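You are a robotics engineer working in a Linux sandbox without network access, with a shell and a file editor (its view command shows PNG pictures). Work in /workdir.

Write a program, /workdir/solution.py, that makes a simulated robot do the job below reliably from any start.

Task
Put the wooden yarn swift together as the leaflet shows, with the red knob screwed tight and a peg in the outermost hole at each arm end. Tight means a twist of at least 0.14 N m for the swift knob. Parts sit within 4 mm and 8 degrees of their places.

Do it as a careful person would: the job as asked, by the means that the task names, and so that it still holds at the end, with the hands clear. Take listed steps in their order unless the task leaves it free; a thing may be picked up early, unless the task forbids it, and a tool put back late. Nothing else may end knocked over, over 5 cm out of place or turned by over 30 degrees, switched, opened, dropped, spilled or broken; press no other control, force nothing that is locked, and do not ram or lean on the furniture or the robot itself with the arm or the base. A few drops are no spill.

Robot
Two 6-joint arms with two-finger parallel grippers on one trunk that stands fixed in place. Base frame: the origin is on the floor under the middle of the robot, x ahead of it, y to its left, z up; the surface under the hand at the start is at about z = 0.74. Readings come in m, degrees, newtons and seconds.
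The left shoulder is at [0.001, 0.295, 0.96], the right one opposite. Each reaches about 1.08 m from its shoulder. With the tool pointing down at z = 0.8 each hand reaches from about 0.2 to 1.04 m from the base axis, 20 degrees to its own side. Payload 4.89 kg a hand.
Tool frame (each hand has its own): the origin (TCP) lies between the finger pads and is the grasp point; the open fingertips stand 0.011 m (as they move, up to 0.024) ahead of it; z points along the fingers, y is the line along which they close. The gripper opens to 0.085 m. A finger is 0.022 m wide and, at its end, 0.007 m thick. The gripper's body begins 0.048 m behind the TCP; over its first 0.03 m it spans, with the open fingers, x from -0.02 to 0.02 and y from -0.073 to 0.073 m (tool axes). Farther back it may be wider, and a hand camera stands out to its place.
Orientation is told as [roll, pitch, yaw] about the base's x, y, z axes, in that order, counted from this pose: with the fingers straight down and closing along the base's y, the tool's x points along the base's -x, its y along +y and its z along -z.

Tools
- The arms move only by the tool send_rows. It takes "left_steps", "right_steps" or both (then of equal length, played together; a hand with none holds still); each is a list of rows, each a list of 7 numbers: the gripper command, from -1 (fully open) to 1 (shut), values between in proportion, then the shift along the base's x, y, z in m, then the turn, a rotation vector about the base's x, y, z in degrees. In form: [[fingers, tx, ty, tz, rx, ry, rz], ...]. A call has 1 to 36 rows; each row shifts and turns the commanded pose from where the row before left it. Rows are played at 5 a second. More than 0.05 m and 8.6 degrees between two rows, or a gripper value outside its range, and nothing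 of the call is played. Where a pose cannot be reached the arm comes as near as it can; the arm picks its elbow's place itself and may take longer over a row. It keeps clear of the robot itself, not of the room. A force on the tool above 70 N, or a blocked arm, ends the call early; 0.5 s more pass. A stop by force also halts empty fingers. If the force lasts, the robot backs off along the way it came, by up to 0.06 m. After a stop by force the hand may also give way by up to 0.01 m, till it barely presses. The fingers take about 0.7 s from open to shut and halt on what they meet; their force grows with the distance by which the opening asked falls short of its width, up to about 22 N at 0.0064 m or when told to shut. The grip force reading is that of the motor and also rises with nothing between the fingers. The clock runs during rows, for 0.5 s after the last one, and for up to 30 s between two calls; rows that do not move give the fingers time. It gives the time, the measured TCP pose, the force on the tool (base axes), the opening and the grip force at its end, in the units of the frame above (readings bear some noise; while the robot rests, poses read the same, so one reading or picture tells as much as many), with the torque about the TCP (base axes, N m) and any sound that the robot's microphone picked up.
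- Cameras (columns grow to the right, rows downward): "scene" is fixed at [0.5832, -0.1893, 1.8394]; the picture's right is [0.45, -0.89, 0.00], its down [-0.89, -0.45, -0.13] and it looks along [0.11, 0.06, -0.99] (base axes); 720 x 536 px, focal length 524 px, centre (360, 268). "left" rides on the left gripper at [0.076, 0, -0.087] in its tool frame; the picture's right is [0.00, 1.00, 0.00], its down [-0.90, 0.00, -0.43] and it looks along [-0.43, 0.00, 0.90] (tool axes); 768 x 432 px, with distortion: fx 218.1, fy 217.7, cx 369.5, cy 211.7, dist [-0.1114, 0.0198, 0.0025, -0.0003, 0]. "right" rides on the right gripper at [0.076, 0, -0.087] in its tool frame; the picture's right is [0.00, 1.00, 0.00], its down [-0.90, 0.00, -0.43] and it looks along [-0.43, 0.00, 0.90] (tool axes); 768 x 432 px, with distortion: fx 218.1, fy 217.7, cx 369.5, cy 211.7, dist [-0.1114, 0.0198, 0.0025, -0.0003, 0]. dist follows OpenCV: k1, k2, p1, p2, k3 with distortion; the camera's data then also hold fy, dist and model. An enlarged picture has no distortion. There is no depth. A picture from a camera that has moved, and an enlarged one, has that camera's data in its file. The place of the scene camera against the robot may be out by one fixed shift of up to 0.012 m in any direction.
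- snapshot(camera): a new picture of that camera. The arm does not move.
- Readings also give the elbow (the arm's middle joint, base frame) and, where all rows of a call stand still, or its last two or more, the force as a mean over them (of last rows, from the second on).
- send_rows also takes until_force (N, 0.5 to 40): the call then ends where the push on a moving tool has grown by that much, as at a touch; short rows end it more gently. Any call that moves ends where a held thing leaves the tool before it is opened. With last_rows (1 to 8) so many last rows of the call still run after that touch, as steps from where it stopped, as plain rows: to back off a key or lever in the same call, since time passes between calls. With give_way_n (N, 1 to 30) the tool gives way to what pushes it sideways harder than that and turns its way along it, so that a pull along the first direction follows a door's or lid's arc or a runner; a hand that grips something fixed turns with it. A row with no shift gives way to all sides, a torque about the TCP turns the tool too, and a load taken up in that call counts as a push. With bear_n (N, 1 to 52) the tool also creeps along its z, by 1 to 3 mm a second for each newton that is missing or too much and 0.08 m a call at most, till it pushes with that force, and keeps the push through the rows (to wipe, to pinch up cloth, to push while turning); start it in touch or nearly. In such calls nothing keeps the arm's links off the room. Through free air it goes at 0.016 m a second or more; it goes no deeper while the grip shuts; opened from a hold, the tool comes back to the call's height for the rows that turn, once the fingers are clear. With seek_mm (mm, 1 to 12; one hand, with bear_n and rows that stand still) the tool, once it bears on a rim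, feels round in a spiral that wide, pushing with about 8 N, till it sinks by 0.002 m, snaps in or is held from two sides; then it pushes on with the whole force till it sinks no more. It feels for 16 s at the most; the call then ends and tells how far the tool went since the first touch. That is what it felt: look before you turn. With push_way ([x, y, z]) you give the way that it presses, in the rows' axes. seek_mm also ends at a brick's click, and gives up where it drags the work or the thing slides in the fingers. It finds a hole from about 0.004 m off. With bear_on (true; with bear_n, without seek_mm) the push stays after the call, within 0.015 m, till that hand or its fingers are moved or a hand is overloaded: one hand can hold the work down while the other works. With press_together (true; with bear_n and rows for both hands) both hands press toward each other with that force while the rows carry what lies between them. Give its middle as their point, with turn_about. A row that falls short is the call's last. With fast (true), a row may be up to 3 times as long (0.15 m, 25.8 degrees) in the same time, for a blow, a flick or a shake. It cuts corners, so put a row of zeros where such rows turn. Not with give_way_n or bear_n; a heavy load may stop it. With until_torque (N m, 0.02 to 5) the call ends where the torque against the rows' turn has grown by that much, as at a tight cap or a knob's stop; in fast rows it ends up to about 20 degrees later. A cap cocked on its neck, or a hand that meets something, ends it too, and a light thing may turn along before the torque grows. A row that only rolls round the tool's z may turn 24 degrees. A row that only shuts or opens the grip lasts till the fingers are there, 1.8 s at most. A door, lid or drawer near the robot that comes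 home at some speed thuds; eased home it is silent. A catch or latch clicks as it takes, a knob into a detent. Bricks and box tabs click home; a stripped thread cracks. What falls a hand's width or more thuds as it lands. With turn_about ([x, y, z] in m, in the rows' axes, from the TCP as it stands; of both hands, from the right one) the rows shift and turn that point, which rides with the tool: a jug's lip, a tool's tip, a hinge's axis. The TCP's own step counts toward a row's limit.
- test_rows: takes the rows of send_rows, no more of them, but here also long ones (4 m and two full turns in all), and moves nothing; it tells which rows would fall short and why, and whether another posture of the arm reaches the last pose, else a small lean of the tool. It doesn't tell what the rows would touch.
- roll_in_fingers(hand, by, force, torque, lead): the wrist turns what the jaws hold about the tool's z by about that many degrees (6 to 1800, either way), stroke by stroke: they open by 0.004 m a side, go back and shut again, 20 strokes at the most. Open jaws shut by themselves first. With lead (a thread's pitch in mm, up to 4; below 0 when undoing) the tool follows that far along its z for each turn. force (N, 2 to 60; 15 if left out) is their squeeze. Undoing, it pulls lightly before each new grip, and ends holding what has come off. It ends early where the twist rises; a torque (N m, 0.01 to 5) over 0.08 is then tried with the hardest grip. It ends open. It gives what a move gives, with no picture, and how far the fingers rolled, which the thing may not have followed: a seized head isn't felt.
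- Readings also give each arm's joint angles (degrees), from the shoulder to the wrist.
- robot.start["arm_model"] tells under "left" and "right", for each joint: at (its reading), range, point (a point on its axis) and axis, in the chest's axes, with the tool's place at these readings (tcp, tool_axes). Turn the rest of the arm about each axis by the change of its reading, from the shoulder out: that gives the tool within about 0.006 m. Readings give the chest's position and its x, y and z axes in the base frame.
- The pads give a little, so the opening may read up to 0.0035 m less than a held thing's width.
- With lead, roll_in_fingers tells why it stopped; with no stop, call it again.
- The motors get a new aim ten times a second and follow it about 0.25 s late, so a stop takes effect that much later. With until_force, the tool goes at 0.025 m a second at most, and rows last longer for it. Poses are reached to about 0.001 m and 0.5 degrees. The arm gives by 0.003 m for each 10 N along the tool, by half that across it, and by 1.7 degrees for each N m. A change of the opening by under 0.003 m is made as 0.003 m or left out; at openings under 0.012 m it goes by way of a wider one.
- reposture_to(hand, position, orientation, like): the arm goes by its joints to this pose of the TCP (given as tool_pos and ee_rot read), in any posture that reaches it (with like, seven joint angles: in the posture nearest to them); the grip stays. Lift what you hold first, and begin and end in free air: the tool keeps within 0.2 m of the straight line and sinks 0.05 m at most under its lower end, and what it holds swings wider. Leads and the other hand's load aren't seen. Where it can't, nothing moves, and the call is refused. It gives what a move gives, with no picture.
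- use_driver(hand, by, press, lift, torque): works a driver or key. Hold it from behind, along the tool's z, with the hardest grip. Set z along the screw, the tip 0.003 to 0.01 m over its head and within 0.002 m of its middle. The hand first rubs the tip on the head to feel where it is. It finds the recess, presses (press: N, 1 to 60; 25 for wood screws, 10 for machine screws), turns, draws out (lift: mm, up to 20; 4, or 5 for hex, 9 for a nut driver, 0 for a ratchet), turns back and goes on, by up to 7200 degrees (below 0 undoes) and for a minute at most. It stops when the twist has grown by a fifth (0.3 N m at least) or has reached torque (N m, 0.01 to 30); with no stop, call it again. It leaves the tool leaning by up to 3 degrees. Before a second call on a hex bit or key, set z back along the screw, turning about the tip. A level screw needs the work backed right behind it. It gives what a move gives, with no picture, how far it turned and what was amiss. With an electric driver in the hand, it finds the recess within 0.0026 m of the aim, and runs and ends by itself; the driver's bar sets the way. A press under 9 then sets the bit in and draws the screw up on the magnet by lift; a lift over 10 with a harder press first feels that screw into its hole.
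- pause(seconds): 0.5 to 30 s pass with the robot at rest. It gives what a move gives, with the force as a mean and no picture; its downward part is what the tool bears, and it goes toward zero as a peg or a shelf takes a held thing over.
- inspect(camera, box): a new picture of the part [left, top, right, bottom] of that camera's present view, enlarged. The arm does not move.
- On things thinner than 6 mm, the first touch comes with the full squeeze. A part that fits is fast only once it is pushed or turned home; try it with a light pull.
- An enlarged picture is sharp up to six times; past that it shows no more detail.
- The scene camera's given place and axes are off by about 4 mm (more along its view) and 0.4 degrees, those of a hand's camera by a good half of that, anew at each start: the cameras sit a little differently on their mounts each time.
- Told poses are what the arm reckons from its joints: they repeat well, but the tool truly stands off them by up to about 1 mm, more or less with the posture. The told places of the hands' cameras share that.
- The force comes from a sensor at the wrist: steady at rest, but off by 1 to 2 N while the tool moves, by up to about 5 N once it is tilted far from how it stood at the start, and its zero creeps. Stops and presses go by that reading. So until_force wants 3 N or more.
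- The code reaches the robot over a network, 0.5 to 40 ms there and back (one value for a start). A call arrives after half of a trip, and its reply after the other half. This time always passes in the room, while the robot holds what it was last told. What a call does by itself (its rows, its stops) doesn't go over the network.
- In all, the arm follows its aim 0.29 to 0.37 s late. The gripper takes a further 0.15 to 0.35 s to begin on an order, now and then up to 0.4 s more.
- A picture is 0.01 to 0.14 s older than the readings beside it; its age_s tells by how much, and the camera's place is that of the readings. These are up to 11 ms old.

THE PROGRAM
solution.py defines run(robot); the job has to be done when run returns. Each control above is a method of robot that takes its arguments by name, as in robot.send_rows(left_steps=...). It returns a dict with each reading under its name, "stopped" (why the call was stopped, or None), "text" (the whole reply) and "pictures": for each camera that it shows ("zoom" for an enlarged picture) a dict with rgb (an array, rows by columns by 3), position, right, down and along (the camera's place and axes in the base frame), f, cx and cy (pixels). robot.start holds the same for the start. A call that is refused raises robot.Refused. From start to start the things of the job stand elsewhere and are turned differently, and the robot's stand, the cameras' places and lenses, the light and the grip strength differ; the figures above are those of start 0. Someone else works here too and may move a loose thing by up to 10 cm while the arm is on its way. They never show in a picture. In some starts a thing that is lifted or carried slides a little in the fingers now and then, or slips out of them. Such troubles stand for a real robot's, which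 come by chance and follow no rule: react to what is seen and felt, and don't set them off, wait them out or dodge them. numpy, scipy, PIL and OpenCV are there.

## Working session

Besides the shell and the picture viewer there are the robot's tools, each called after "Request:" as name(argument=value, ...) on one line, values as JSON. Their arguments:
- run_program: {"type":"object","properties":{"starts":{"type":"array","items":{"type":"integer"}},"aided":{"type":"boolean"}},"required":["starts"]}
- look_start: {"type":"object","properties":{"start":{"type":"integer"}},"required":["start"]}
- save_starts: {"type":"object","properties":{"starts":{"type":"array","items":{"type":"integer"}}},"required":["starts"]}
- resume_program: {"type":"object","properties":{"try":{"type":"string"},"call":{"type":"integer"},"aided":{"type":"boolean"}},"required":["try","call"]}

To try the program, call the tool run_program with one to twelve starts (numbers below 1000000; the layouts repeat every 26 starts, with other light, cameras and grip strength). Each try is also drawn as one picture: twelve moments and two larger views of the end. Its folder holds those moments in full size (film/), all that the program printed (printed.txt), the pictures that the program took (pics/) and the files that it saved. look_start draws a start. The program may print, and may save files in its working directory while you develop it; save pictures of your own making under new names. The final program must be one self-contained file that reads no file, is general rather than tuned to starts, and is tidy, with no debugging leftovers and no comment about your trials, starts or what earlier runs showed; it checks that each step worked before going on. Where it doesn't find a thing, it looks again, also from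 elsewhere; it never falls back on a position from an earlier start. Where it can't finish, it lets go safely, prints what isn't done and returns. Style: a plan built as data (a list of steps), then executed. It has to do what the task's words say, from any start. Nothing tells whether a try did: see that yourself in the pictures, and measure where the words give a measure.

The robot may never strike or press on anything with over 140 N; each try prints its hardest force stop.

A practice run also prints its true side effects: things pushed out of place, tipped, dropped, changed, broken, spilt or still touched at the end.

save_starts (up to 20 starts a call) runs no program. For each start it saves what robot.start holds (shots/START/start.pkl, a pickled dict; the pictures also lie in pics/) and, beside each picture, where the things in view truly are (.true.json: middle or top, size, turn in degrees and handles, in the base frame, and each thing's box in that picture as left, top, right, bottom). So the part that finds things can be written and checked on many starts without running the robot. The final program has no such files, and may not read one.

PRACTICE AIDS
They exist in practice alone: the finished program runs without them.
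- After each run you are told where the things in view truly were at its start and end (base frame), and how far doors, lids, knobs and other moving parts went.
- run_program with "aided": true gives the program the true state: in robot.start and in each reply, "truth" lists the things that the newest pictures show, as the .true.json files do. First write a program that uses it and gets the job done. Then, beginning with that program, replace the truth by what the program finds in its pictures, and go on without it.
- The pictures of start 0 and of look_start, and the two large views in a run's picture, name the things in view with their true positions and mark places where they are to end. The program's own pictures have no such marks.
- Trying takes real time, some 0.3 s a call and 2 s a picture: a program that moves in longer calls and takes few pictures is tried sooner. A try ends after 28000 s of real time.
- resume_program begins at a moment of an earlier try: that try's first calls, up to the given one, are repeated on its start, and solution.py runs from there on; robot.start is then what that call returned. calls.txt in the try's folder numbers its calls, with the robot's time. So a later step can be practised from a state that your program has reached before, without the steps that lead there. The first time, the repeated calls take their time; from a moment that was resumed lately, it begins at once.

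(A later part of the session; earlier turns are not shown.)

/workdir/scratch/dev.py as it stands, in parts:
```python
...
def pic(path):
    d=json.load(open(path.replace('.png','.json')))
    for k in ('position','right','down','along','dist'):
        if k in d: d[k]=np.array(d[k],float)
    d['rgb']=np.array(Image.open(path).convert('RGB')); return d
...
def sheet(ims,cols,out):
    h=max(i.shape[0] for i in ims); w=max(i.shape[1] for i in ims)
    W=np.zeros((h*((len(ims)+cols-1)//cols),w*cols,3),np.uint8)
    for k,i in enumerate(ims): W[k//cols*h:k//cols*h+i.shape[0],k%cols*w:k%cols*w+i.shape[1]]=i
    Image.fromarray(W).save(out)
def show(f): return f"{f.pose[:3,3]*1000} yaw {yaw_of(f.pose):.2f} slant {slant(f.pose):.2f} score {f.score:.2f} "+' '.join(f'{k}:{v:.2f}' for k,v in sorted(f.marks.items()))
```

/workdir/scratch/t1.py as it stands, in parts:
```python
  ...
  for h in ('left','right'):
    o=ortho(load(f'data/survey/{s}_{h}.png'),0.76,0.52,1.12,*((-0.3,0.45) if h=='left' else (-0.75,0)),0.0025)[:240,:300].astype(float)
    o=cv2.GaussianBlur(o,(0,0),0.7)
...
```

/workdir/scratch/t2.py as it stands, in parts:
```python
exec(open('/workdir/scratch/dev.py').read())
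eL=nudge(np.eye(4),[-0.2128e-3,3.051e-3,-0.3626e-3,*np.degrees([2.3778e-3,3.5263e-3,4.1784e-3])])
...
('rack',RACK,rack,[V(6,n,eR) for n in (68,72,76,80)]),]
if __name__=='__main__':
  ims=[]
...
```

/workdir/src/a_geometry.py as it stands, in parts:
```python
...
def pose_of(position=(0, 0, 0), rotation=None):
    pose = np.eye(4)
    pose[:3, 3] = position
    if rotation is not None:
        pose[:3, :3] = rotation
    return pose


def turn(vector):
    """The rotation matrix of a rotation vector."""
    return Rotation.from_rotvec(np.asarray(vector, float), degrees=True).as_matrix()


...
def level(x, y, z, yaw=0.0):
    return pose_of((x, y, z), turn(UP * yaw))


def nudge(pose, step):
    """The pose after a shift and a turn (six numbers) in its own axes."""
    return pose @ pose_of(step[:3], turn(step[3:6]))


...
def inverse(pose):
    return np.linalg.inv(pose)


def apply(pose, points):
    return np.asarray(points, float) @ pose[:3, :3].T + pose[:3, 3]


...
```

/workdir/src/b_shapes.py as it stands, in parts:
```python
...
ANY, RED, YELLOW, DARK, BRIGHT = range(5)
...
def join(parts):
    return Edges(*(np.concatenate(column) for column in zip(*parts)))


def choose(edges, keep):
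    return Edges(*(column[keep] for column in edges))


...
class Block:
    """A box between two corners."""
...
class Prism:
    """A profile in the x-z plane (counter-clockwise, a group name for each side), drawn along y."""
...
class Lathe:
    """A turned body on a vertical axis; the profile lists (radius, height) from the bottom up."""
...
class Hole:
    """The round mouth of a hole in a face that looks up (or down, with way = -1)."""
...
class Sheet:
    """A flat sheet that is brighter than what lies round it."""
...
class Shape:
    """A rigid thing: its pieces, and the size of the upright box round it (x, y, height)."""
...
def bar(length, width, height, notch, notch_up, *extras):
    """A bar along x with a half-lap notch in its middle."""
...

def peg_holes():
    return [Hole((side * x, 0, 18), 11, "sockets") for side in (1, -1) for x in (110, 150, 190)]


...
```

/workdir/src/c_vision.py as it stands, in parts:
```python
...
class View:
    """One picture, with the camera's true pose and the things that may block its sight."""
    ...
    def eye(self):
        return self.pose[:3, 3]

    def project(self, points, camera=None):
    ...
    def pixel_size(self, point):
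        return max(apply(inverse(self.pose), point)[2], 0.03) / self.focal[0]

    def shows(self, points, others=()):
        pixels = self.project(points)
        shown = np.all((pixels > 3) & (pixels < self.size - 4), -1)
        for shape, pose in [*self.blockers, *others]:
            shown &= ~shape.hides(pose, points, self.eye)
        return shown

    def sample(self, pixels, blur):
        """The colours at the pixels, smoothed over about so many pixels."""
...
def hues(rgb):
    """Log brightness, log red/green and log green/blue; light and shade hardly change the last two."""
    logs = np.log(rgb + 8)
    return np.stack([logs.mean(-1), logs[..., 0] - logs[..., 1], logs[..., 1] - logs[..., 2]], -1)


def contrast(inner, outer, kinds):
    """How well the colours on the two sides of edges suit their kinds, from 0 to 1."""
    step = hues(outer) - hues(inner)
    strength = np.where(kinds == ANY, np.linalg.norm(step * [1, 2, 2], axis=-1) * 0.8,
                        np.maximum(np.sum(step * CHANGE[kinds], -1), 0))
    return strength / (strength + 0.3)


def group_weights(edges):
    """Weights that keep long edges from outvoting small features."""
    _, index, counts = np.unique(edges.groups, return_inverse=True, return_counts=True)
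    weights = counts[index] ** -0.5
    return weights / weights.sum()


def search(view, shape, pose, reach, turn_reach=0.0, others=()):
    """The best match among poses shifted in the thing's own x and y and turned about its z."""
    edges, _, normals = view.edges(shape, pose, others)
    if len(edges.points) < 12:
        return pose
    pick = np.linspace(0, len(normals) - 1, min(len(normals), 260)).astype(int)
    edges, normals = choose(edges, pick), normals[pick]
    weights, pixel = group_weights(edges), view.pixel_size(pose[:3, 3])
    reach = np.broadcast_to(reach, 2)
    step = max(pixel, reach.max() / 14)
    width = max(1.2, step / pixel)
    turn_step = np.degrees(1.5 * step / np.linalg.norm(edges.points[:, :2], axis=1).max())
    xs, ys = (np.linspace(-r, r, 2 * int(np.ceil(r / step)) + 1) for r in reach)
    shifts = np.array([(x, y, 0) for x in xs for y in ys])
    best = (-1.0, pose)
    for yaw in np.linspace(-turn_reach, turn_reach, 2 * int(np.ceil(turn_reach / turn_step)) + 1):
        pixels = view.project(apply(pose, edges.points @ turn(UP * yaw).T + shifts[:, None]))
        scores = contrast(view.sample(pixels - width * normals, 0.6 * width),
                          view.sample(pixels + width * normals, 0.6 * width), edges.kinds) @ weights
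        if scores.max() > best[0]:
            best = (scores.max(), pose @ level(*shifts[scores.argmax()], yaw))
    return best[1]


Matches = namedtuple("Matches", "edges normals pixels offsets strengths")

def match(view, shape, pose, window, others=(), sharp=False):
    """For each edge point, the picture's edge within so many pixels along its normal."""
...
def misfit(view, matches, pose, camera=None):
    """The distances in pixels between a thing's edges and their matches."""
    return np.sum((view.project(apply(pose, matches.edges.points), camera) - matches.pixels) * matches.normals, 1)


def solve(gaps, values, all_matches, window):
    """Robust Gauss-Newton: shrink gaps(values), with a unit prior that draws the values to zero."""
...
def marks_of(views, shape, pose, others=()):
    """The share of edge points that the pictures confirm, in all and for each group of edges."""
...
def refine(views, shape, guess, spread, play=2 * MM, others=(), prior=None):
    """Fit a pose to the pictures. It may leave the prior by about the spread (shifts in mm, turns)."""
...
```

```bash
cd /workdir; python3 - <<'E'
s=open('src/b_shapes.py').read()
old=s[s.index('def peg_holes():'):]
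new='''def sockets():
    return [Hole((side * x, 0, 18), 10.7, "sockets") for side in (1, -1) for x in (110, 150, 190)]


# The kit, in millimetres. Each thing has its origin in the middle of its underside.
PIN_TOP = 83 * MM
PIN = Lathe([(4, 12), (4, 81), (3, 83)], ANY, "pin", creases=(2,))
PIN_FOOT = bar(300, 34.8, 24, 36.8, True, PIN)
CROSS_FOOT = bar(300, 34.8, 24, 36.8, False, Hole((0, 0, 24), 9.2))
LOWER_ARM = bar(419.4, 29.6, 18, 30.9, True, Hole((0, 0, 9), 9.2), *sockets())
UPPER_ARM = bar(419.4, 29.6, 18, 30.9, False, Hole((0, 0, 18), 9.2), *sockets())
SPACER = Shape((41.6, 41.6, 22), Lathe([(20.5, 0), (20.8, 0.3), (20.8, 21.7), (20.5, 22)], RED, creases=(3,)),
               Hole((0, 0, 22), 9), round_=True)
WASHER = Shape((31.4, 31.4, 3), Lathe([(15.5, 0), (15.7, 0.2), (15.7, 2.8), (15.5, 3)], YELLOW),
               Hole((0, 0, 3), 9, kind=ANY), round_=True)
KNOB = Shape((34, 34, 26), Lathe([(10.6, 0), (10.6, 7), (17, 7), (17, 21), (13, 26)], RED, creases=(4,)),
             round_=True)
PEG = Shape((16, 16, 102), Lathe([(3.9, 0), (4.8, 2.3), (4.8, 16), (8, 16), (8, 86), (6.7, 90), (8.3, 96),
                                  (5.8, 102)], ANY), round_=True)
RACK = Shape((104, 200, 22),
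             Prism([(-52, 0), (52, 0), (52, 22), (12, 22), (12, 4), (-52, 4)],
                   ["side", "end", "side", "notch", "side", "end"], 200, YELLOW),
             Block((-52, -100, 0), (52, 100, 4)), Block((12, -100, 0), (52, 100, 22)))
RACK_PEGS = [level(32 * MM, y * MM, 6 * MM) for y in (75, 25, -25, -75)]
RACK_WASHERS = [level(-29.5 * MM, y * MM, 14 * MM) for y in (40, -40)]
LEAFLET = Shape((148, 420, 265), Sheet([(148, 210, 265), (0, 210, 8), (0, -210, 8), (148, -210, 265)]))


def reach_of_fingers(opening):
    """How far the fingertips stand ahead of the TCP."""
    return np.interp(opening / MM, [15, 30, 45, 60, 85], [23.6, 22.7, 20.9, 18.0, 10.0]) * MM


def gripper_shape(opening):
    """The gripper as it blocks its own camera's sight, in the tool's axes."""
    inner, tip = opening / MM / 2 - 0.5, reach_of_fingers(opening) / MM + 1
    blocks = [Block((-40, -40, -140), (40, 40, -70)), Block((-21, -40, -75), (21, 40, -46))]
    for side in (1, -1):
        for half, outer, front in ((12.5, inner + 14, tip), (18, 80, tip - 36)):
            near, far = sorted((side * inner, side * outer))
            blocks.append(Block((-half, near, -90), (half, far, front)))
    return Shape((0, 0, 0), *blocks)


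'''
s=s.replace(old,new); open('src/b_shapes.py','w').write(s)
s=open('src/c_vision.py').read()
old=s[s.index('def search('):s.index('Matches = ')]
new='''def search(views, shape, pose, reach, turn_reach=0.0, others=()):
    """The best match among poses shifted in the thing's own x and y and turned about its z."""
    sights = []
    for view in views:
        edges, _, normals = view.edges(shape, pose, others)
        if len(normals) >= 12:
            pick = np.linspace(0, len(normals) - 1, min(len(normals), 240)).astype(int)
            sights.append((view, choose(edges, pick), normals[pick], view.pixel_size(pose[:3, 3])))
    if not sights:
        return pose
    reach = np.broadcast_to(reach, 2)
    step = max(min(pixel for *_, pixel in sights), np.sqrt(reach.prod()) / 12)
    radius = max(np.linalg.norm(edges.points[:, :2], axis=1).max() for _, edges, *_ in sights)
    turns = np.linspace(-turn_reach, turn_reach, 2 * int(np.ceil(np.radians(turn_reach) * radius / step / 1.5)) + 1)
    xs, ys = (np.linspace(-r, r, 2 * int(np.ceil(r / step)) + 1) for r in reach)
    shifts = np.array([(x, y, 0) for x in xs for y in ys])
    scores = np.zeros((len(turns), len(shifts)))
    for (view, edges, normals, pixel), (row, yaw) in itertools.product(sights, enumerate(turns)):
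        width = max(1.2, step / pixel)
        pixels = view.project(apply(pose, edges.points @ turn(UP * yaw).T + shifts[:, None]))
        scores[row] += contrast(view.sample(pixels - width * normals, 0.6 * width),
                                view.sample(pixels + width * normals, 0.6 * width), edges.kinds) @ group_weights(edges)
    row, column = np.unravel_index(scores.argmax(), scores.shape)
    return pose @ level(*shifts[column], turns[row])


'''
s=s.replace(old,new)
s+='''def locate(views, shape, guess, reach, turn_reach=0.0, height=0.5, others=()):
    """Find a thing that stands level near a guess; its height may be off by so many millimetres."""
    rough = search(views, shape, guess, reach, turn_reach, others)
    return refine(views, shape, rough, (6, 6, height, 0, 0, turn_reach), max(2 * MM, np.max(reach) / 6), others)


def calibrate(views, shape, guess):
    """The error of a camera's mount, and the pose of a level bar that its pictures show."""
    scale = np.array([3 * MM] * 3 + [0.3] * 3 + [10 * MM, 10 * MM, 3 * MM, 2.0])

    def poses(numbers):
        step = numbers * scale
        return nudge(np.eye(4), step[:6]), guess @ level(*step[6:])

    def gaps(numbers):
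        mount, pose = poses(numbers)
        return np.concatenate([misfit(view, matches, pose, view.told @ mount) for view, matches in zip(views, found)])

    alone = [locate([view], shape, guess, 8 * MM, 2, height=3).pose for view in views]
    found = [match(view, shape, pose, 3.0, sharp=True) for view, pose in zip(views, alone)]
    values = np.zeros(10)
    for window in (60, 20, 6):
        values = solve(gaps, values, found, window)
    for window in (4.0, 3.0, 2.5):
        mount, pose = poses(values)
        for view in views:
            view.pose = view.told @ mount
        found = [match(view, shape, pose, window, sharp=True) for view in views]
        values = solve(gaps, values, found, window)
    return poses(values)[0], [marks_of([view], shape, pose) for view in views]


'''
open('src/c_vision.py','w').write(s)
E
cat > src/d_map.py <<'E'
# ---------------------------------------------------------------- the table from above

def ramp(values, zero, one):
    return np.clip((values - zero) / (one - zero), 0, 1)


class TableMap:
    """The table as wide pictures show it, redrawn from above, in colours relative to its top."""

    CELL = 2.5 * MM
    CORNER, CELLS = np.array([0.42, -0.92]), (360, 600)

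    def __init__(self, views, height):
        self.views, self.height = views, height
        self.grid = np.moveaxis(np.indices(self.CELLS), 0, -1) * self.CELL + self.CORNER
        self.light, self.red, self.yellow = np.moveaxis(self.colours(height + 15 * MM), -1, 0)

    def colours(self, height):
        """The hues at a height; each cell takes them from the nearest camera that sees it."""
        points = np.dstack([self.grid, np.full(self.CELLS, height)]).reshape(-1, 3)
        merged, nearest = np.full((len(points), 3), [-3.0, 0, 0]), np.full(len(points), np.inf)
        for view in self.views:
            distance = np.where(view.shows(points), np.linalg.norm(points - view.eye, axis=1), np.inf)
            colours = hues(view.sample(view.project(points), 0.8))
            near = colours[distance < 1.25 * distance.min()]
            white = np.median(near[near[:, 0] > np.median(near[:, 0]) - 0.2], 0)
            merged[distance < nearest] = (colours - white)[distance < nearest]
            nearest = np.minimum(nearest, distance)
        return merged.reshape(*self.CELLS, 3).astype(np.float32)

    def top(self):
        """The corners of the table top."""
        light, red, yellow = np.moveaxis(self.colours(self.height), -1, 0)
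        plain = ((light > -0.6) & (np.abs(red) < 0.17) & (np.abs(yellow) < 0.22)).astype(np.uint8)
        plain = cv2.morphologyEx(plain, cv2.MORPH_OPEN, np.ones((3, 3)))
        _, labels, stats, _ = cv2.connectedComponentsWithStats(plain)
        cells = np.argwhere(labels == 1 + stats[1:, cv2.CC_STAT_AREA].argmax())
        return cv2.convexHull(cells.astype(np.float32))[:, 0] * self.CELL + self.CORNER

    def mask(self, shape):
        """How much each cell looks like the stuff that a thing is made of."""
        light, red, yellow = self.light, self.red, self.yellow
        if shape is KNOB:
            return ramp(red, 0.6, 0.9) * ramp(red - yellow, 0.4, 0.7)
        if shape is SPACER:
            return ramp(light, -0.6, -1.0) * ramp(red, 0.05, 0.18) * ramp(red, 0.7, 0.5) * ramp(yellow, 0.45, 0.3)
        if shape is WASHER:
            return ramp(yellow, 0.55, 0.85) * ramp(yellow - red, 0.2, 0.45)
        if shape is PEG:
            return ramp(light, -0.55, -0.3) * ramp(yellow, 0.12, 0.25) * ramp(red, 0.5, 0.35)
        if shape is RACK:
            return ramp(yellow, 0.25, 0.4) * ramp(yellow - red, -0.05, 0.1)
        return ramp(red, 0.3, 0.45) * ramp(red, 1.1, 0.9) * ramp(yellow - red, 0.1, 0.0) * ramp(light, -2.0, -1.7)

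    def patches(self, shape, count, size=None, taken=()):
        """Level poses where a patch of a thing's colour and size stands out, the best first."""
        mask = self.mask(shape)
        for other, pose in taken:
            local = np.abs((self.grid - pose[:2, 3]) @ pose[:2, :2])
            mask = mask * np.any(local > other.size[:2] / 2 + 4 * MM, -1)
        length, width = (int(side / self.CELL) // 2 * 2 + 1 for side in (shape.size[:2] if size is None else size))
        rim = 5 if min(length, width) > 20 else 4
        inside, ends, sides = np.zeros((3, length + 2 * rim + 4, width + 2 * rim + 8), np.float32)
        inside[rim + 3:-rim - 3, rim + 5:-rim - 5] = 1
        ends[:rim, rim + 4:-rim - 4] = ends[-rim:, rim + 4:-rim - 4] = 1
        sides[rim:-rim, :rim] = sides[rim:-rim, -rim:] = 1
        template = inside / inside.sum() - 0.3 * ends / ends.sum() - 0.6 * sides / sides.sum()
        span = int(np.hypot(*template.shape)) // 2 * 2 + 1
        best, yaws = np.full(self.CELLS, -1.0), np.zeros(self.CELLS)
        for yaw in [0] if length == width else range(0, 180, 3):
            spin = cv2.getRotationMatrix2D(tuple((np.array(template.shape[::-1]) - 1) / 2), yaw, 1)
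            spin[:, 2] += (span - np.array(template.shape[::-1])) / 2
            score = cv2.filter2D(mask.astype(np.float32), -1, cv2.warpAffine(template, spin, (span, span)))
            yaws[score > best], best = yaw, np.maximum(best, score)
        found = []
        while len(found) < count and best.max() > 0.3:
            cell = np.unravel_index(best.argmax(), best.shape)
            pose = level(*self.grid[cell], self.height, yaws[cell])
            found.append(pose)
            local = np.abs((self.grid - pose[:2, 3]) @ pose[:2, :2])
            best[np.all(local < np.array([length * 0.6, width * 0.9]) * self.CELL, -1)] = -1
        return found

    def views_of(self, pose):
        """The pictures taken from near enough a place to show it well."""
        distances = np.array([np.linalg.norm(view.eye - pose[:3, 3]) for view in self.views])
        return [view for view, distance in zip(self.views, distances) if distance < 1.12 * distances.min()]

    def find(self, shape, count=3, taken=(), lift=0.0):
        """Fits of a level thing at the likeliest patches, the best first."""
        fits = []
        for patch in self.patches(shape, count, taken=taken):
            for yaw in (0, 180) if shape is RACK else (0,):
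                guess = patch @ level(0, 0, lift, yaw)
                fits.append(locate(self.views_of(guess), shape, guess, 14 * MM, 0 if shape.round else 4))
        return sorted(fits, key=lambda fit: -fit.score)

    def find_leaflet(self):
        """The leaflet stands at the back and faces the robot."""
        rough = search(self.views, LEAFLET, level(1.05, -0.17, self.height), (0.15, 0.3), 16)
        return locate(self.views, LEAFLET, rough, 30 * MM, 4, height=3)


E
cat > scratch/t4.py <<'E'
exec(open('/workdir/scratch/dev.py').read())
CAM=pose_of((0.076,0,-0.087),np.array([[0,1,0],[-0.902,0,-0.431],[-0.431,0,0.902]]).T)
def sview(s,h):
    v=View(pic(f'data/survey/{s}_{h}.png')); v.blockers=[(gripper_shape(0.085),v.told@inverse(CAM))]; return v
if __name__=='__main__':
  ims=[]; out={}
  for s in range(int(sys.argv[1]),int(sys.argv[2])):
    t=time.time(); vs=[sview(s,h) for h in ('left','right')]
    M=TableMap(vs,0.7405); top=M.top(); items=[]
    lf=M.find_leaflet(); items.append((LEAFLET,lf.pose)); line=f'{s} leaf {lf.score:.2f}'
    res={'top':top,'leaflet':lf.pose}
    for name,sh in dict(lower=LOWER_ARM,upper=UPPER_ARM,pin=PIN_FOOT,cross=CROSS_FOOT,knob=KNOB,spacer=SPACER,rack=RACK).items():
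        fs=M.find(sh,3 if sh is not RACK else 1,taken=items[1:3] if name in('pin','cross') else ())
        line+=f' | {name} '+' '.join(f'{f.score:.2f}' for f in fs)
        if fs: items.append((sh,fs[0].pose)); res[name]=fs[0].pose
    print(line,f'{time.time()-t:.1f}s',flush=True); out[s]=res
    pickle.dump(res,open(f'data/survey/{s}.pkl','wb'))
    o=np.clip(np.exp(np.dstack([M.light+(2*M.red+M.yellow)/3,M.light+(M.yellow-M.red)/3,M.light-(M.red+2*M.yellow)/3]))*160,0,255).astype(np.uint8).copy()
    c=lambda P:((np.array(P)[...,:2]-M.CORNER)/M.CELL)[...,::-1].round().astype(np.int32)
    cv2.polylines(o,[c(top)],True,(255,255,0))
    for (sh,p),col in zip(items,[(255,0,0),(0,255,0),(0,255,255),(255,0,255),(0,0,255),(255,255,255),(255,255,255),(255,255,0)]):
        b=np.array([[1,1,0],[1,-1,0],[-1,-1,0],[-1,1,0]])*sh.size/2+([0.074,0,0] if sh is LEAFLET else 0)
        cv2.polylines(o,[c(apply(p,b))],True,col)
        if sh is RACK: cv2.circle(o,tuple(c(apply(p,[0.05,0,0]))),4,col)
    o=o[::-1,::-1][30:330].copy(); cv2.putText(o,str(s),(5,25),0,0.8,(0,255,255),2); ims.append(cv2.resize(o,None,fx=0.8,fy=0.8,interpolation=cv2.INTER_AREA))
  sheet(ims,4,sys.argv[3])
E
export OMP_NUM_THREADS=1; python3 scratch/t4.py 0 18 scratch/a.png > scratch/o1.txt 2>&1 & python3 scratch/t4.py 18 36 scratch/b.png > scratch/o2.txt 2>&1; wait; cat scratch/o1.txt scratch/o2.txt
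```

```text
0 leaf 0.79 | lower 0.79 0.63 0.32 | upper 0.74 0.70 0.28 | pin 0.60 0.56 0.30 | cross 0.95 0.45 0.17 | knob 0.62 | spacer 0.73 0.35 0.28 | rack 0.73 0.44 5.5s
1 leaf 0.91 | lower 0.87 0.67 0.16 | upper 0.87 0.85 0.18 | pin 0.88 0.65 0.22 | cross 0.96 0.56 0.34 | knob 0.77 | spacer 0.68 0.64 0.46 | rack 0.81 0.63 4.3s
2 leaf 0.87 | lower 0.87 0.69 0.23 | upper 0.82 0.73 0.33 | pin 0.76 0.65 0.48 | cross 0.93 0.79 0.56 | knob 0.83 | spacer 0.79 0.54 0.51 | rack 0.72 0.62 4.6s
3 leaf 0.74 | lower 0.87 0.67 0.26 | upper 0.91 0.78 0.30 | pin 0.75 0.64 | cross 0.94 0.70 | knob 0.72 | spacer 0.89 0.51 0.36 | rack 0.73 0.45 4.2s
4 leaf 1.00 | lower 0.75 0.60 0.18 | upper 0.65 0.62 0.37 | pin 0.78 0.64 0.45 | cross 0.99 0.55 0.40 | knob 0.78 | spacer 0.93 0.41 0.34 | rack 0.82 0.43 4.4s
5 leaf 1.00 | lower 0.91 0.69 0.19 | upper 0.79 0.79 0.33 | pin 0.80 0.65 | cross 0.96 0.57 | knob 0.68 | spacer 0.87 0.49 0.47 | rack 0.79 0.49 4.2s
6 leaf 1.00 | lower 0.89 0.63 0.18 | upper 0.84 0.83 0.24 | pin 0.78 0.69 | cross 0.97 0.54 | knob 0.70 | spacer 0.70 0.38 0.37 | rack 0.83 0.56 4.1s
7 leaf 0.72 | lower 0.74 0.72 0.29 | upper 0.80 0.62 0.31 | pin 0.67 0.66 0.29 | cross 0.84 0.47 0.31 | knob 0.61 | spacer 0.78 0.40 0.38 | rack 0.69 0.68 4.8s
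8 leaf 0.98 | lower 0.91 0.74 0.21 | upper 0.84 0.80 0.35 | pin 0.83 0.63 | cross 0.91 0.53 | knob 0.87 | spacer 0.91 0.51 0.41 | rack 0.84 0.58 4.3s
9 leaf 0.45 | lower 0.89 0.76 0.28 | upper 0.94 0.84 0.44 | pin 0.67 0.64 0.28 | cross 0.98 0.49 0.31 | knob 0.84 | spacer 0.84 0.52 0.35 | rack 0.86 0.50 4.6s
10 leaf 0.54 | lower 0.88 0.71 0.17 | upper 0.78 0.64 0.21 | pin 0.69 0.66 0.36 | cross 0.95 0.70 0.33 | knob 0.72 | spacer 0.84 0.59 0.31 | rack 0.71 0.47 5.1s
11 leaf 0.94 | lower 0.82 0.75 0.12 | upper 0.89 0.81 0.16 | pin 0.73 0.63 0.21 | cross 0.97 0.71 0.19 | knob 0.69 | spacer 0.80 0.68 0.50 | rack 0.24 0.22 5.0s
12 leaf 0.31 | lower 0.93 0.81 0.22 | upper 0.87 0.83 0.21 | pin 0.66 0.63 0.52 | cross 0.93 0.58 0.45 | knob 0.81 | spacer 0.78 0.71 0.33 | rack 0.82 0.59 5.4s
13 leaf 0.97 | lower 0.82 0.66 0.27 | upper 0.78 0.73 0.21 | pin 0.90 0.61 0.37 | cross 0.92 0.52 0.34 | knob 0.62 | spacer 0.89 0.52 0.19 | rack 0.74 0.45 5.0s
14 leaf 0.96 | lower 0.80 0.73 0.33 | upper 0.68 0.66 0.34 | pin 0.82 0.62 0.41 | cross 0.89 0.52 0.27 | knob 0.65 | spacer 0.90 0.67 0.39 | rack 0.75 0.44 5.3s
15 leaf 0.85 | lower 0.68 0.68 0.38 | upper 0.70 0.60 0.35 | pin 0.71 0.67 | cross 0.96 0.45 | knob 0.80 | spacer 0.93 0.65 0.47 | rack 0.38 0.28 4.6s
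16 leaf 0.47 | lower 0.83 0.82 0.15 | upper 0.91 0.78 0.26 | pin 0.72 0.62 0.41 | cross 0.93 0.49 0.34 | knob 0.36 | spacer 0.74 0.52 0.36 | rack 0.25 0.23 4.8s
17 leaf 0.81 | lower 0.93 0.48 0.36 | upper 0.80 0.52 0.43 | pin 0.74 0.61 0.41 | cross 0.93 0.70 0.39 | knob 0.75 | spacer 0.52 0.46 0.24 | rack 0.61 0.54 4.8s
18 leaf 1.00 | lower 0.84 0.82 0.18 | upper 0.97 0.79 0.36 | pin 0.67 0.56 0.44 | cross 0.91 0.67 0.66 | knob 0.66 | spacer 0.86 0.53 0.22 | rack 0.84 0.53 4.7s
Traceback (most recent call last):
  File "/workdir/scratch/t4.py", line 13, in <module>
    fs=M.find(sh,3 if sh is not RACK else 1,taken=items[1:3] if name in('pin','cross') else ())
  File "/workdir/src/d_map.py", line 95, in find
    fits.append(locate(self.views_of(guess), shape, guess, 14 * MM, 0 if shape.round else 4))
                ~~~~~~^^^^^^^^^^^^^^^^^^^^^^^^^^^^^^^^^^^^^^^^^^^^^^^^^^^^^^^^^^^^^^^^^^^^^^
  File "/workdir/src/c_vision.py", line 199, in locate
    return refine(views, shape, rough, (6, 6, height, 0, 0, turn_reach), max(2 * MM, np.max(reach) / 6), others)
  File "/workdir/src/c_vision.py", line 186, in refine
    found = [(view, match(view, shape, placed(values), window, others, sharp))
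                    ~~~~~^^^^^^^^^^^^^^^^^^^^^^^^^^^^^^^^^^^^^^^^^^^^^^^^^^^^
  File "/workdir/src/c_vision.py", line 121, in match
    inner, outer = (np.mean([view.sample(line + side * width * normals[:, None] + t * tangents, 0.6 * width)
    ^^^^^^^^^^^^
  File "/workdir/src/c_vision.py", line 121, in <genexpr>
    inner, outer = (np.mean([view.sample(line + side * width * normals[:, None] + t * tangents, 0.6 * width)
                             ~~~~~~~~~~~^^^^^^^^^^^^^^^^^^^^^^^^^^^^^^^^^^^^^^^^^^^^^^^^^^^^^^^^^^^^^^^^^^^^
  File "/workdir/src/c_vision.py", line 50, in sample
    colours = cv2.remap(self.smoothed[blur], padded, None, cv2.INTER_LINEAR, borderMode=cv2.BORDER_REPLICATE)
cv2.error: OpenCV(4.12.0) /io/opencv/modules/imgproc/src/imgwarp.cpp:1703: error: (-215:Assertion failed) !_map1.empty() in function 'remap'
```

```bash
cd /workdir; ls; wc -l src/*; cat src/a_geometry.py src/b_shapes.py
```

```text
data
pics
runs
scratch
shots
solution.py
src
start0
   98 src/a_geometry.py
  256 src/b_shapes.py
  227 src/c_vision.py
  103 src/d_map.py
  684 total
"""Put the wooden yarn swift together as its leaflet shows.

The hand cameras find every part by fitting its outline to the picture. A plan (a list of
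steps) then builds the swift on a spot that both arms reach. Each step looks, grips, measures
how the part sits in the fingers, feels it into its seat and checks the result.

Lengths are in metres and angles in degrees. A pose is a 4 x 4 matrix in the base frame.
"""
import itertools
from collections import namedtuple

import cv2
import numpy as np
from scipy.spatial.transform import Rotation

MM = 0.001
UP = np.array([0.0, 0.0, 1.0])


class Trouble(Exception):
    """A step went wrong in a way that another try may mend."""


class Stuck(Exception):
    """The job cannot be carried further."""


# ---------------------------------------------------------------- poses

def pose_of(position=(0, 0, 0), rotation=None):
    pose = np.eye(4)
    pose[:3, 3] = position
    if rotation is not None:
        pose[:3, :3] = rotation
    return pose


def turn(vector):
    """The rotation matrix of a rotation vector."""
    return Rotation.from_rotvec(np.asarray(vector, float), degrees=True).as_matrix()


def turn_between(start, end):
    """The rotation vector that takes one rotation matrix to another."""
    return Rotation.from_matrix(end @ start.T).as_rotvec(degrees=True)


def level(x, y, z, yaw=0.0):
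    return pose_of((x, y, z), turn(UP * yaw))


def nudge(pose, step):
    """The pose after a shift and a turn (six numbers) in its own axes."""
    return pose @ pose_of(step[:3], turn(step[3:6]))


def shifted(pose, shift):
    return pose_of(shift) @ pose


def inverse(pose):
    return np.linalg.inv(pose)


def apply(pose, points):
    return np.asarray(points, float) @ pose[:3, :3].T + pose[:3, 3]


def unit(vectors):
    return vectors / (np.linalg.norm(vectors, axis=-1, keepdims=True) + 1e-12)


def bearing(vector):
    return np.degrees(np.arctan2(vector[1], vector[0]))


def along(yaw):
    return np.array([np.cos(np.radians(yaw)), np.sin(np.radians(yaw)), 0.0])


def yaw_of(pose):
    return bearing(pose[:3, 0])


def wrap(angle, period=360.0):
    return (angle + period / 2) % period - period / 2


def slant(pose):
    """How far the z axis of a pose stands off the vertical."""
    return np.degrees(np.arccos(np.clip(pose[2, 2], -1, 1)))


def apart(a, b):
    """The level distance between two poses."""
    return np.linalg.norm(a[:2, 3] - b[:2, 3])


# ---------------------------------------------------------------- shapes

# How the colour (log brightness, log red/green, log green/blue) changes on crossing an edge
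# outward. ANY takes a change of whatever kind.
ANY, RED, YELLOW, DARK, BRIGHT = range(5)
CHANGE = np.array([[0, 0, 0], [0, -2, 0], [0, 0, -1.5], [0.7, 0, 0], [-1.5, 0, 0]], np.float32)

Edges = namedtuple("Edges", "points tangents outward kinds groups")


def edges_of(points, tangents, outward, kinds, group):
    count = len(points)
    return Edges(points, np.broadcast_to(tangents, (count, 3)), np.broadcast_to(outward, (count, 3)),
                 np.broadcast_to(kinds, count), np.full(count, group, "U8"))


def join(parts):
    return Edges(*(np.concatenate(column) for column in zip(*parts)))


def choose(edges, keep):
    return Edges(*(column[keep] for column in edges))


def line_edge(a, b, outward, kind, group, spacing=4 * MM):
    a, b = np.asarray(a, float), np.asarray(b, float)
    count = max(2, int(np.linalg.norm(b - a) / spacing))
    shares = (np.arange(count) + 0.5) / count
    return edges_of(a + np.outer(shares, b - a), unit(b - a), outward, kind, group)


def ring(radius):
    """Outward and tangent directions round a level circle."""
    angles = np.linspace(0, 2 * np.pi, int(np.clip(radius / MM * 4, 24, 64)), endpoint=False)
    outward = np.stack([np.cos(angles), np.sin(angles), 0 * angles], 1)
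    return outward, np.cross(UP, outward)


def crossing(starts, rays, low, high):
    """The stretch of each ray that lies between the bounds on all the given axes."""
    rays = np.where(np.abs(rays) < 1e-9, 1e-9, rays)
    first, second = (low - starts) / rays, (high - starts) / rays
    return np.minimum(first, second).max(-1), np.maximum(first, second).min(-1)


class Block:
    """A box between two corners."""

    def __init__(self, low, high):
        self.low, self.high = np.array(low) * MM, np.array(high) * MM

    def hides(self, points, eye):
        enter, leave = crossing(points, eye - points, self.low + 0.2 * MM, self.high - 0.2 * MM)
        return np.maximum(enter, 0) < np.minimum(leave, 1)

    def outline(self, eye):
        return []

    def distance(self, points):
        return np.linalg.norm(np.maximum(0, np.maximum(self.low - points, points - self.high)), axis=-1)


class Prism:
    """A profile in the x-z plane (counter-clockwise, a group name for each side), drawn along y."""

    def __init__(self, profile, groups, width, kind):
        self.profile, self.groups = np.array(profile, float) * MM, groups
        self.half, self.kind = width * MM / 2, kind

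    def hides(self, points, eye):
        return np.zeros(len(points), bool)

    def outline(self, eye):
        corners = np.insert(self.profile, 1, 0, axis=1)
        runs = np.roll(corners, -1, 0) - corners
        normals = unit(np.cross(runs, [0, 1, 0])) * -1
        facing = np.einsum("ij,ij->i", normals, eye - corners) > 0
        found = []
        for i, (corner, run, group) in enumerate(zip(corners, runs, self.groups)):
            for side in (np.array([0, 1, 0]), np.array([0, -1, 0])):
                start, side_seen = corner + side * self.half, eye @ side > self.half
                if facing[i] or side_seen:
                    kind = ANY if facing[i] and side_seen else self.kind
                    outward = side if facing[i] else normals[i]
                    found.append(line_edge(start, start + run, outward, kind, group))
            convex = runs[i] @ normals[i - 1] < 0
            both = facing[i] and facing[i - 1]
            if both or (convex and (facing[i] or facing[i - 1])):
                names = {group, self.groups[i - 1]}
                name = "notch" if "notch" in names else "end"
                kind = ANY if both or name == "notch" else self.kind
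                across = np.array([0, self.half, 0])
                outward = normals[i - 1] if facing[i] else normals[i]
                found.append(line_edge(corner - across, corner + across, outward, kind, name, 2.5 * MM))
        return found


class Lathe:
    """A turned body on a vertical axis; the profile lists (radius, height) from the bottom up."""

    def __init__(self, profile, kind, group="body", at=(0, 0, 0), creases=()):
        self.profile, self.at = np.array(profile, float) * MM, np.array(at, float) * MM
        self.kind, self.group, self.creases = kind, group, creases

    def hides(self, points, eye):
        starts, rays = points - self.at, eye - points
        a = np.sum(rays[:, :2] ** 2, 1) + 1e-12
        b = np.sum(starts[:, :2] * rays[:, :2], 1)
        hidden = np.zeros(len(points), bool)
        for (r0, z0), (r1, z1) in zip(self.profile, self.profile[1:]):
            if z1 > z0:
                spread = b * b - a * (np.sum(starts[:, :2] ** 2, 1) - (min(r0, r1) - 0.2 * MM) ** 2)
                root = np.sqrt(np.maximum(spread, 0))
                enter, leave = crossing(starts[:, 2:], rays[:, 2:], z0 + 0.1 * MM, z1 - 0.1 * MM)
                enter, leave = np.maximum(enter, (-b - root) / a), np.minimum(leave, (-b + root) / a)
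                hidden |= (spread > 0) & (np.maximum(enter, 0) < np.minimum(leave, 1))
        return hidden

    def outline(self, eye):
        eye = eye - self.at
        profile = np.vstack([[0, self.profile[0, 1]], self.profile, [0, self.profile[-1, 1]]])
        runs = np.diff(profile, axis=0)
        normals = unit(np.stack([runs[:, 1], -runs[:, 0]], 1))
        found = []
        for i, (radius, height) in enumerate(self.profile):
            outward, tangents = ring(radius)
            points = outward * radius + UP * height
            faces = [outward * n[0] + UP * n[1] for n in normals[i:i + 2]]
            below, above = (np.sum(face * (eye - points), 1) > 0 for face in faces)
            rim = (below != above) & (runs[i + 1] @ normals[i] < 0)
            crease = below & above & (i in self.creases)
            edges = edges_of(points + self.at, tangents, faces[0] + faces[1],
                             np.where(rim, self.kind, ANY), self.group)
            found.append(choose(edges, rim | crease))
        for (r0, z0), (r1, z1), (nr, nz) in zip(profile, profile[1:], normals):
            cosine = (r0 - nz * (eye[2] - z0) / nr) / np.hypot(*eye[:2]) if z1 - z0 > 2 * MM else 1
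            if abs(cosine) < 1:
                for sign in (1, -1):
                    side = along(bearing(eye) + sign * np.degrees(np.arccos(cosine)))
                    found.append(line_edge(self.at + side * r0 + UP * z0, self.at + side * r1 + UP * z1,
                                           side, self.kind, self.group, 1.5 * MM))
        return found


class Hole:
    """The round mouth of a hole in a face that looks up (or down, with way = -1)."""

    def __init__(self, at, diameter, group="hole", kind=DARK, way=1):
        self.at, self.radius = np.array(at, float) * MM, diameter * MM / 2
        self.group, self.kind, self.way = group, kind, way

    def hides(self, points, eye):
        return np.zeros(len(points), bool)

    def outline(self, eye):
        outward, tangents = ring(self.radius)
        edges = edges_of(self.at + outward * self.radius, tangents, outward, self.kind, self.group)
        return [edges] if (eye - self.at)[2] * self.way > 0 else []


class Sheet:
    """A flat sheet that is brighter than what lies round it."""

    def __init__(self, corners):
        self.corners = np.array(corners, float) * MM

    def hides(self, points, eye):
        return np.zeros(len(points), bool)

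    def outline(self, eye):
        middle = self.corners.mean(0)
        return [line_edge(a, b, unit((a + b) / 2 - middle), BRIGHT, "body", 8 * MM)
                for a, b in zip(self.corners[:3], self.corners[1:])]


class Shape:
    """A rigid thing: its pieces, and the size of the upright box round it (x, y, height)."""

    def __init__(self, size, *pieces, round_=False):
        self.size, self.pieces, self.round = np.array(size, float) * MM, pieces, round_
        self.height = self.size[2]

    def hides(self, pose, points, eye):
        back = inverse(pose)
        points, eye = apply(back, points), apply(back, eye)
        return np.any([piece.hides(points, eye) for piece in self.pieces], 0)

    def outline(self, pose, eye):
        """The edges seen from the eye, in the thing's own axes."""
        near = apply(inverse(pose), eye)
        edges = join([edge for piece in self.pieces for edge in piece.outline(near)])
        return choose(edges, ~self.hides(pose, apply(pose, edges.points), eye))


def bar(length, width, height, notch, notch_up, *extras):
    """A bar along x with a half-lap notch in its middle."""
    end, gap, half = length / 2, notch / 2, height / 2
    if notch_up:
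        profile = [(-end, 0), (end, 0), (end, height), (gap, height), (gap, half), (-gap, half),
                   (-gap, height), (-end, height)]
        groups = ["side", "end", "side", "notch", "notch", "notch", "side", "end"]
    else:
        profile = [(-end, 0), (-gap, 0), (-gap, half), (gap, half), (gap, 0), (end, 0),
                   (end, height), (-end, height)]
        groups = ["side", "notch", "notch", "notch", "side", "end", "side", "end"]
    web = (0, half) if notch_up else (half, height)
    return Shape((length, width, height), Prism(profile, groups, width, RED),
                 Block((-end, -width / 2, 0), (-gap, width / 2, height)),
                 Block((gap, -width / 2, 0), (end, width / 2, height)),
                 Block((-gap - 1, -width / 2, web[0]), (gap + 1, width / 2, web[1])), *extras)


def sockets():
    return [Hole((side * x, 0, 18), 10.7, "sockets") for side in (1, -1) for x in (110, 150, 190)]


# The kit, in millimetres. Each thing has its origin in the middle of its underside.
PIN_TOP = 83 * MM
PIN = Lathe([(4, 12), (4, 81), (3, 83)], ANY, "pin", creases=(2,))
PIN_FOOT = bar(300, 34.8, 24, 36.8, True, PIN)
CROSS_FOOT = bar(300, 34.8, 24, 36.8, False, Hole((0, 0, 24), 9.2))
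LOWER_ARM = bar(419.4, 29.6, 18, 30.9, True, Hole((0, 0, 9), 9.2), *sockets())
UPPER_ARM = bar(419.4, 29.6, 18, 30.9, False, Hole((0, 0, 18), 9.2), *sockets())
SPACER = Shape((41.6, 41.6, 22), Lathe([(20.5, 0), (20.8, 0.3), (20.8, 21.7), (20.5, 22)], RED, creases=(3,)),
               Hole((0, 0, 22), 9), round_=True)
WASHER = Shape((31.4, 31.4, 3), Lathe([(15.5, 0), (15.7, 0.2), (15.7, 2.8), (15.5, 3)], YELLOW),
               Hole((0, 0, 3), 9, kind=ANY), round_=True)
KNOB = Shape((34, 34, 26), Lathe([(10.6, 0), (10.6, 7), (17, 7), (17, 21), (13, 26)], RED, creases=(4,)),
             round_=True)
PEG = Shape((16, 16, 102), Lathe([(3.9, 0), (4.8, 2.3), (4.8, 16), (8, 16), (8, 86), (6.7, 90), (8.3, 96),
                                  (5.8, 102)], ANY), round_=True)
RACK = Shape((104, 200, 22),
             Prism([(-52, 0), (52, 0), (52, 22), (12, 22), (12, 4), (-52, 4)],
                   ["side", "end", "side", "notch", "side", "end"], 200, YELLOW),
             Block((-52, -100, 0), (52, 100, 4)), Block((12, -100, 0), (52, 100, 22)))
RACK_PEGS = [level(32 * MM, y * MM, 6 * MM) for y in (75, 25, -25, -75)]
RACK_WASHERS = [level(-29.5 * MM, y * MM, 14 * MM) for y in (40, -40)]
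LEAFLET = Shape((148, 420, 265), Sheet([(148, 210, 265), (0, 210, 8), (0, -210, 8), (148, -210, 265)]))


def reach_of_fingers(opening):
    """How far the fingertips stand ahead of the TCP."""
    return np.interp(opening / MM, [15, 30, 45, 60, 85], [23.6, 22.7, 20.9, 18.0, 10.0]) * MM


def gripper_shape(opening):
    """The gripper as it blocks its own camera's sight, in the tool's axes."""
    inner, tip = opening / MM / 2 - 0.5, reach_of_fingers(opening) / MM + 1
    blocks = [Block((-40, -40, -140), (40, 40, -70)), Block((-21, -40, -75), (21, 40, -46))]
    for side in (1, -1):
        for half, outer, front in ((12.5, inner + 14, tip), (18, 80, tip - 36)):
            near, far = sorted((side * inner, side * outer))
            blocks.append(Block((-half, near, -90), (half, far, front)))
    return Shape((0, 0, 0), *blocks)
```

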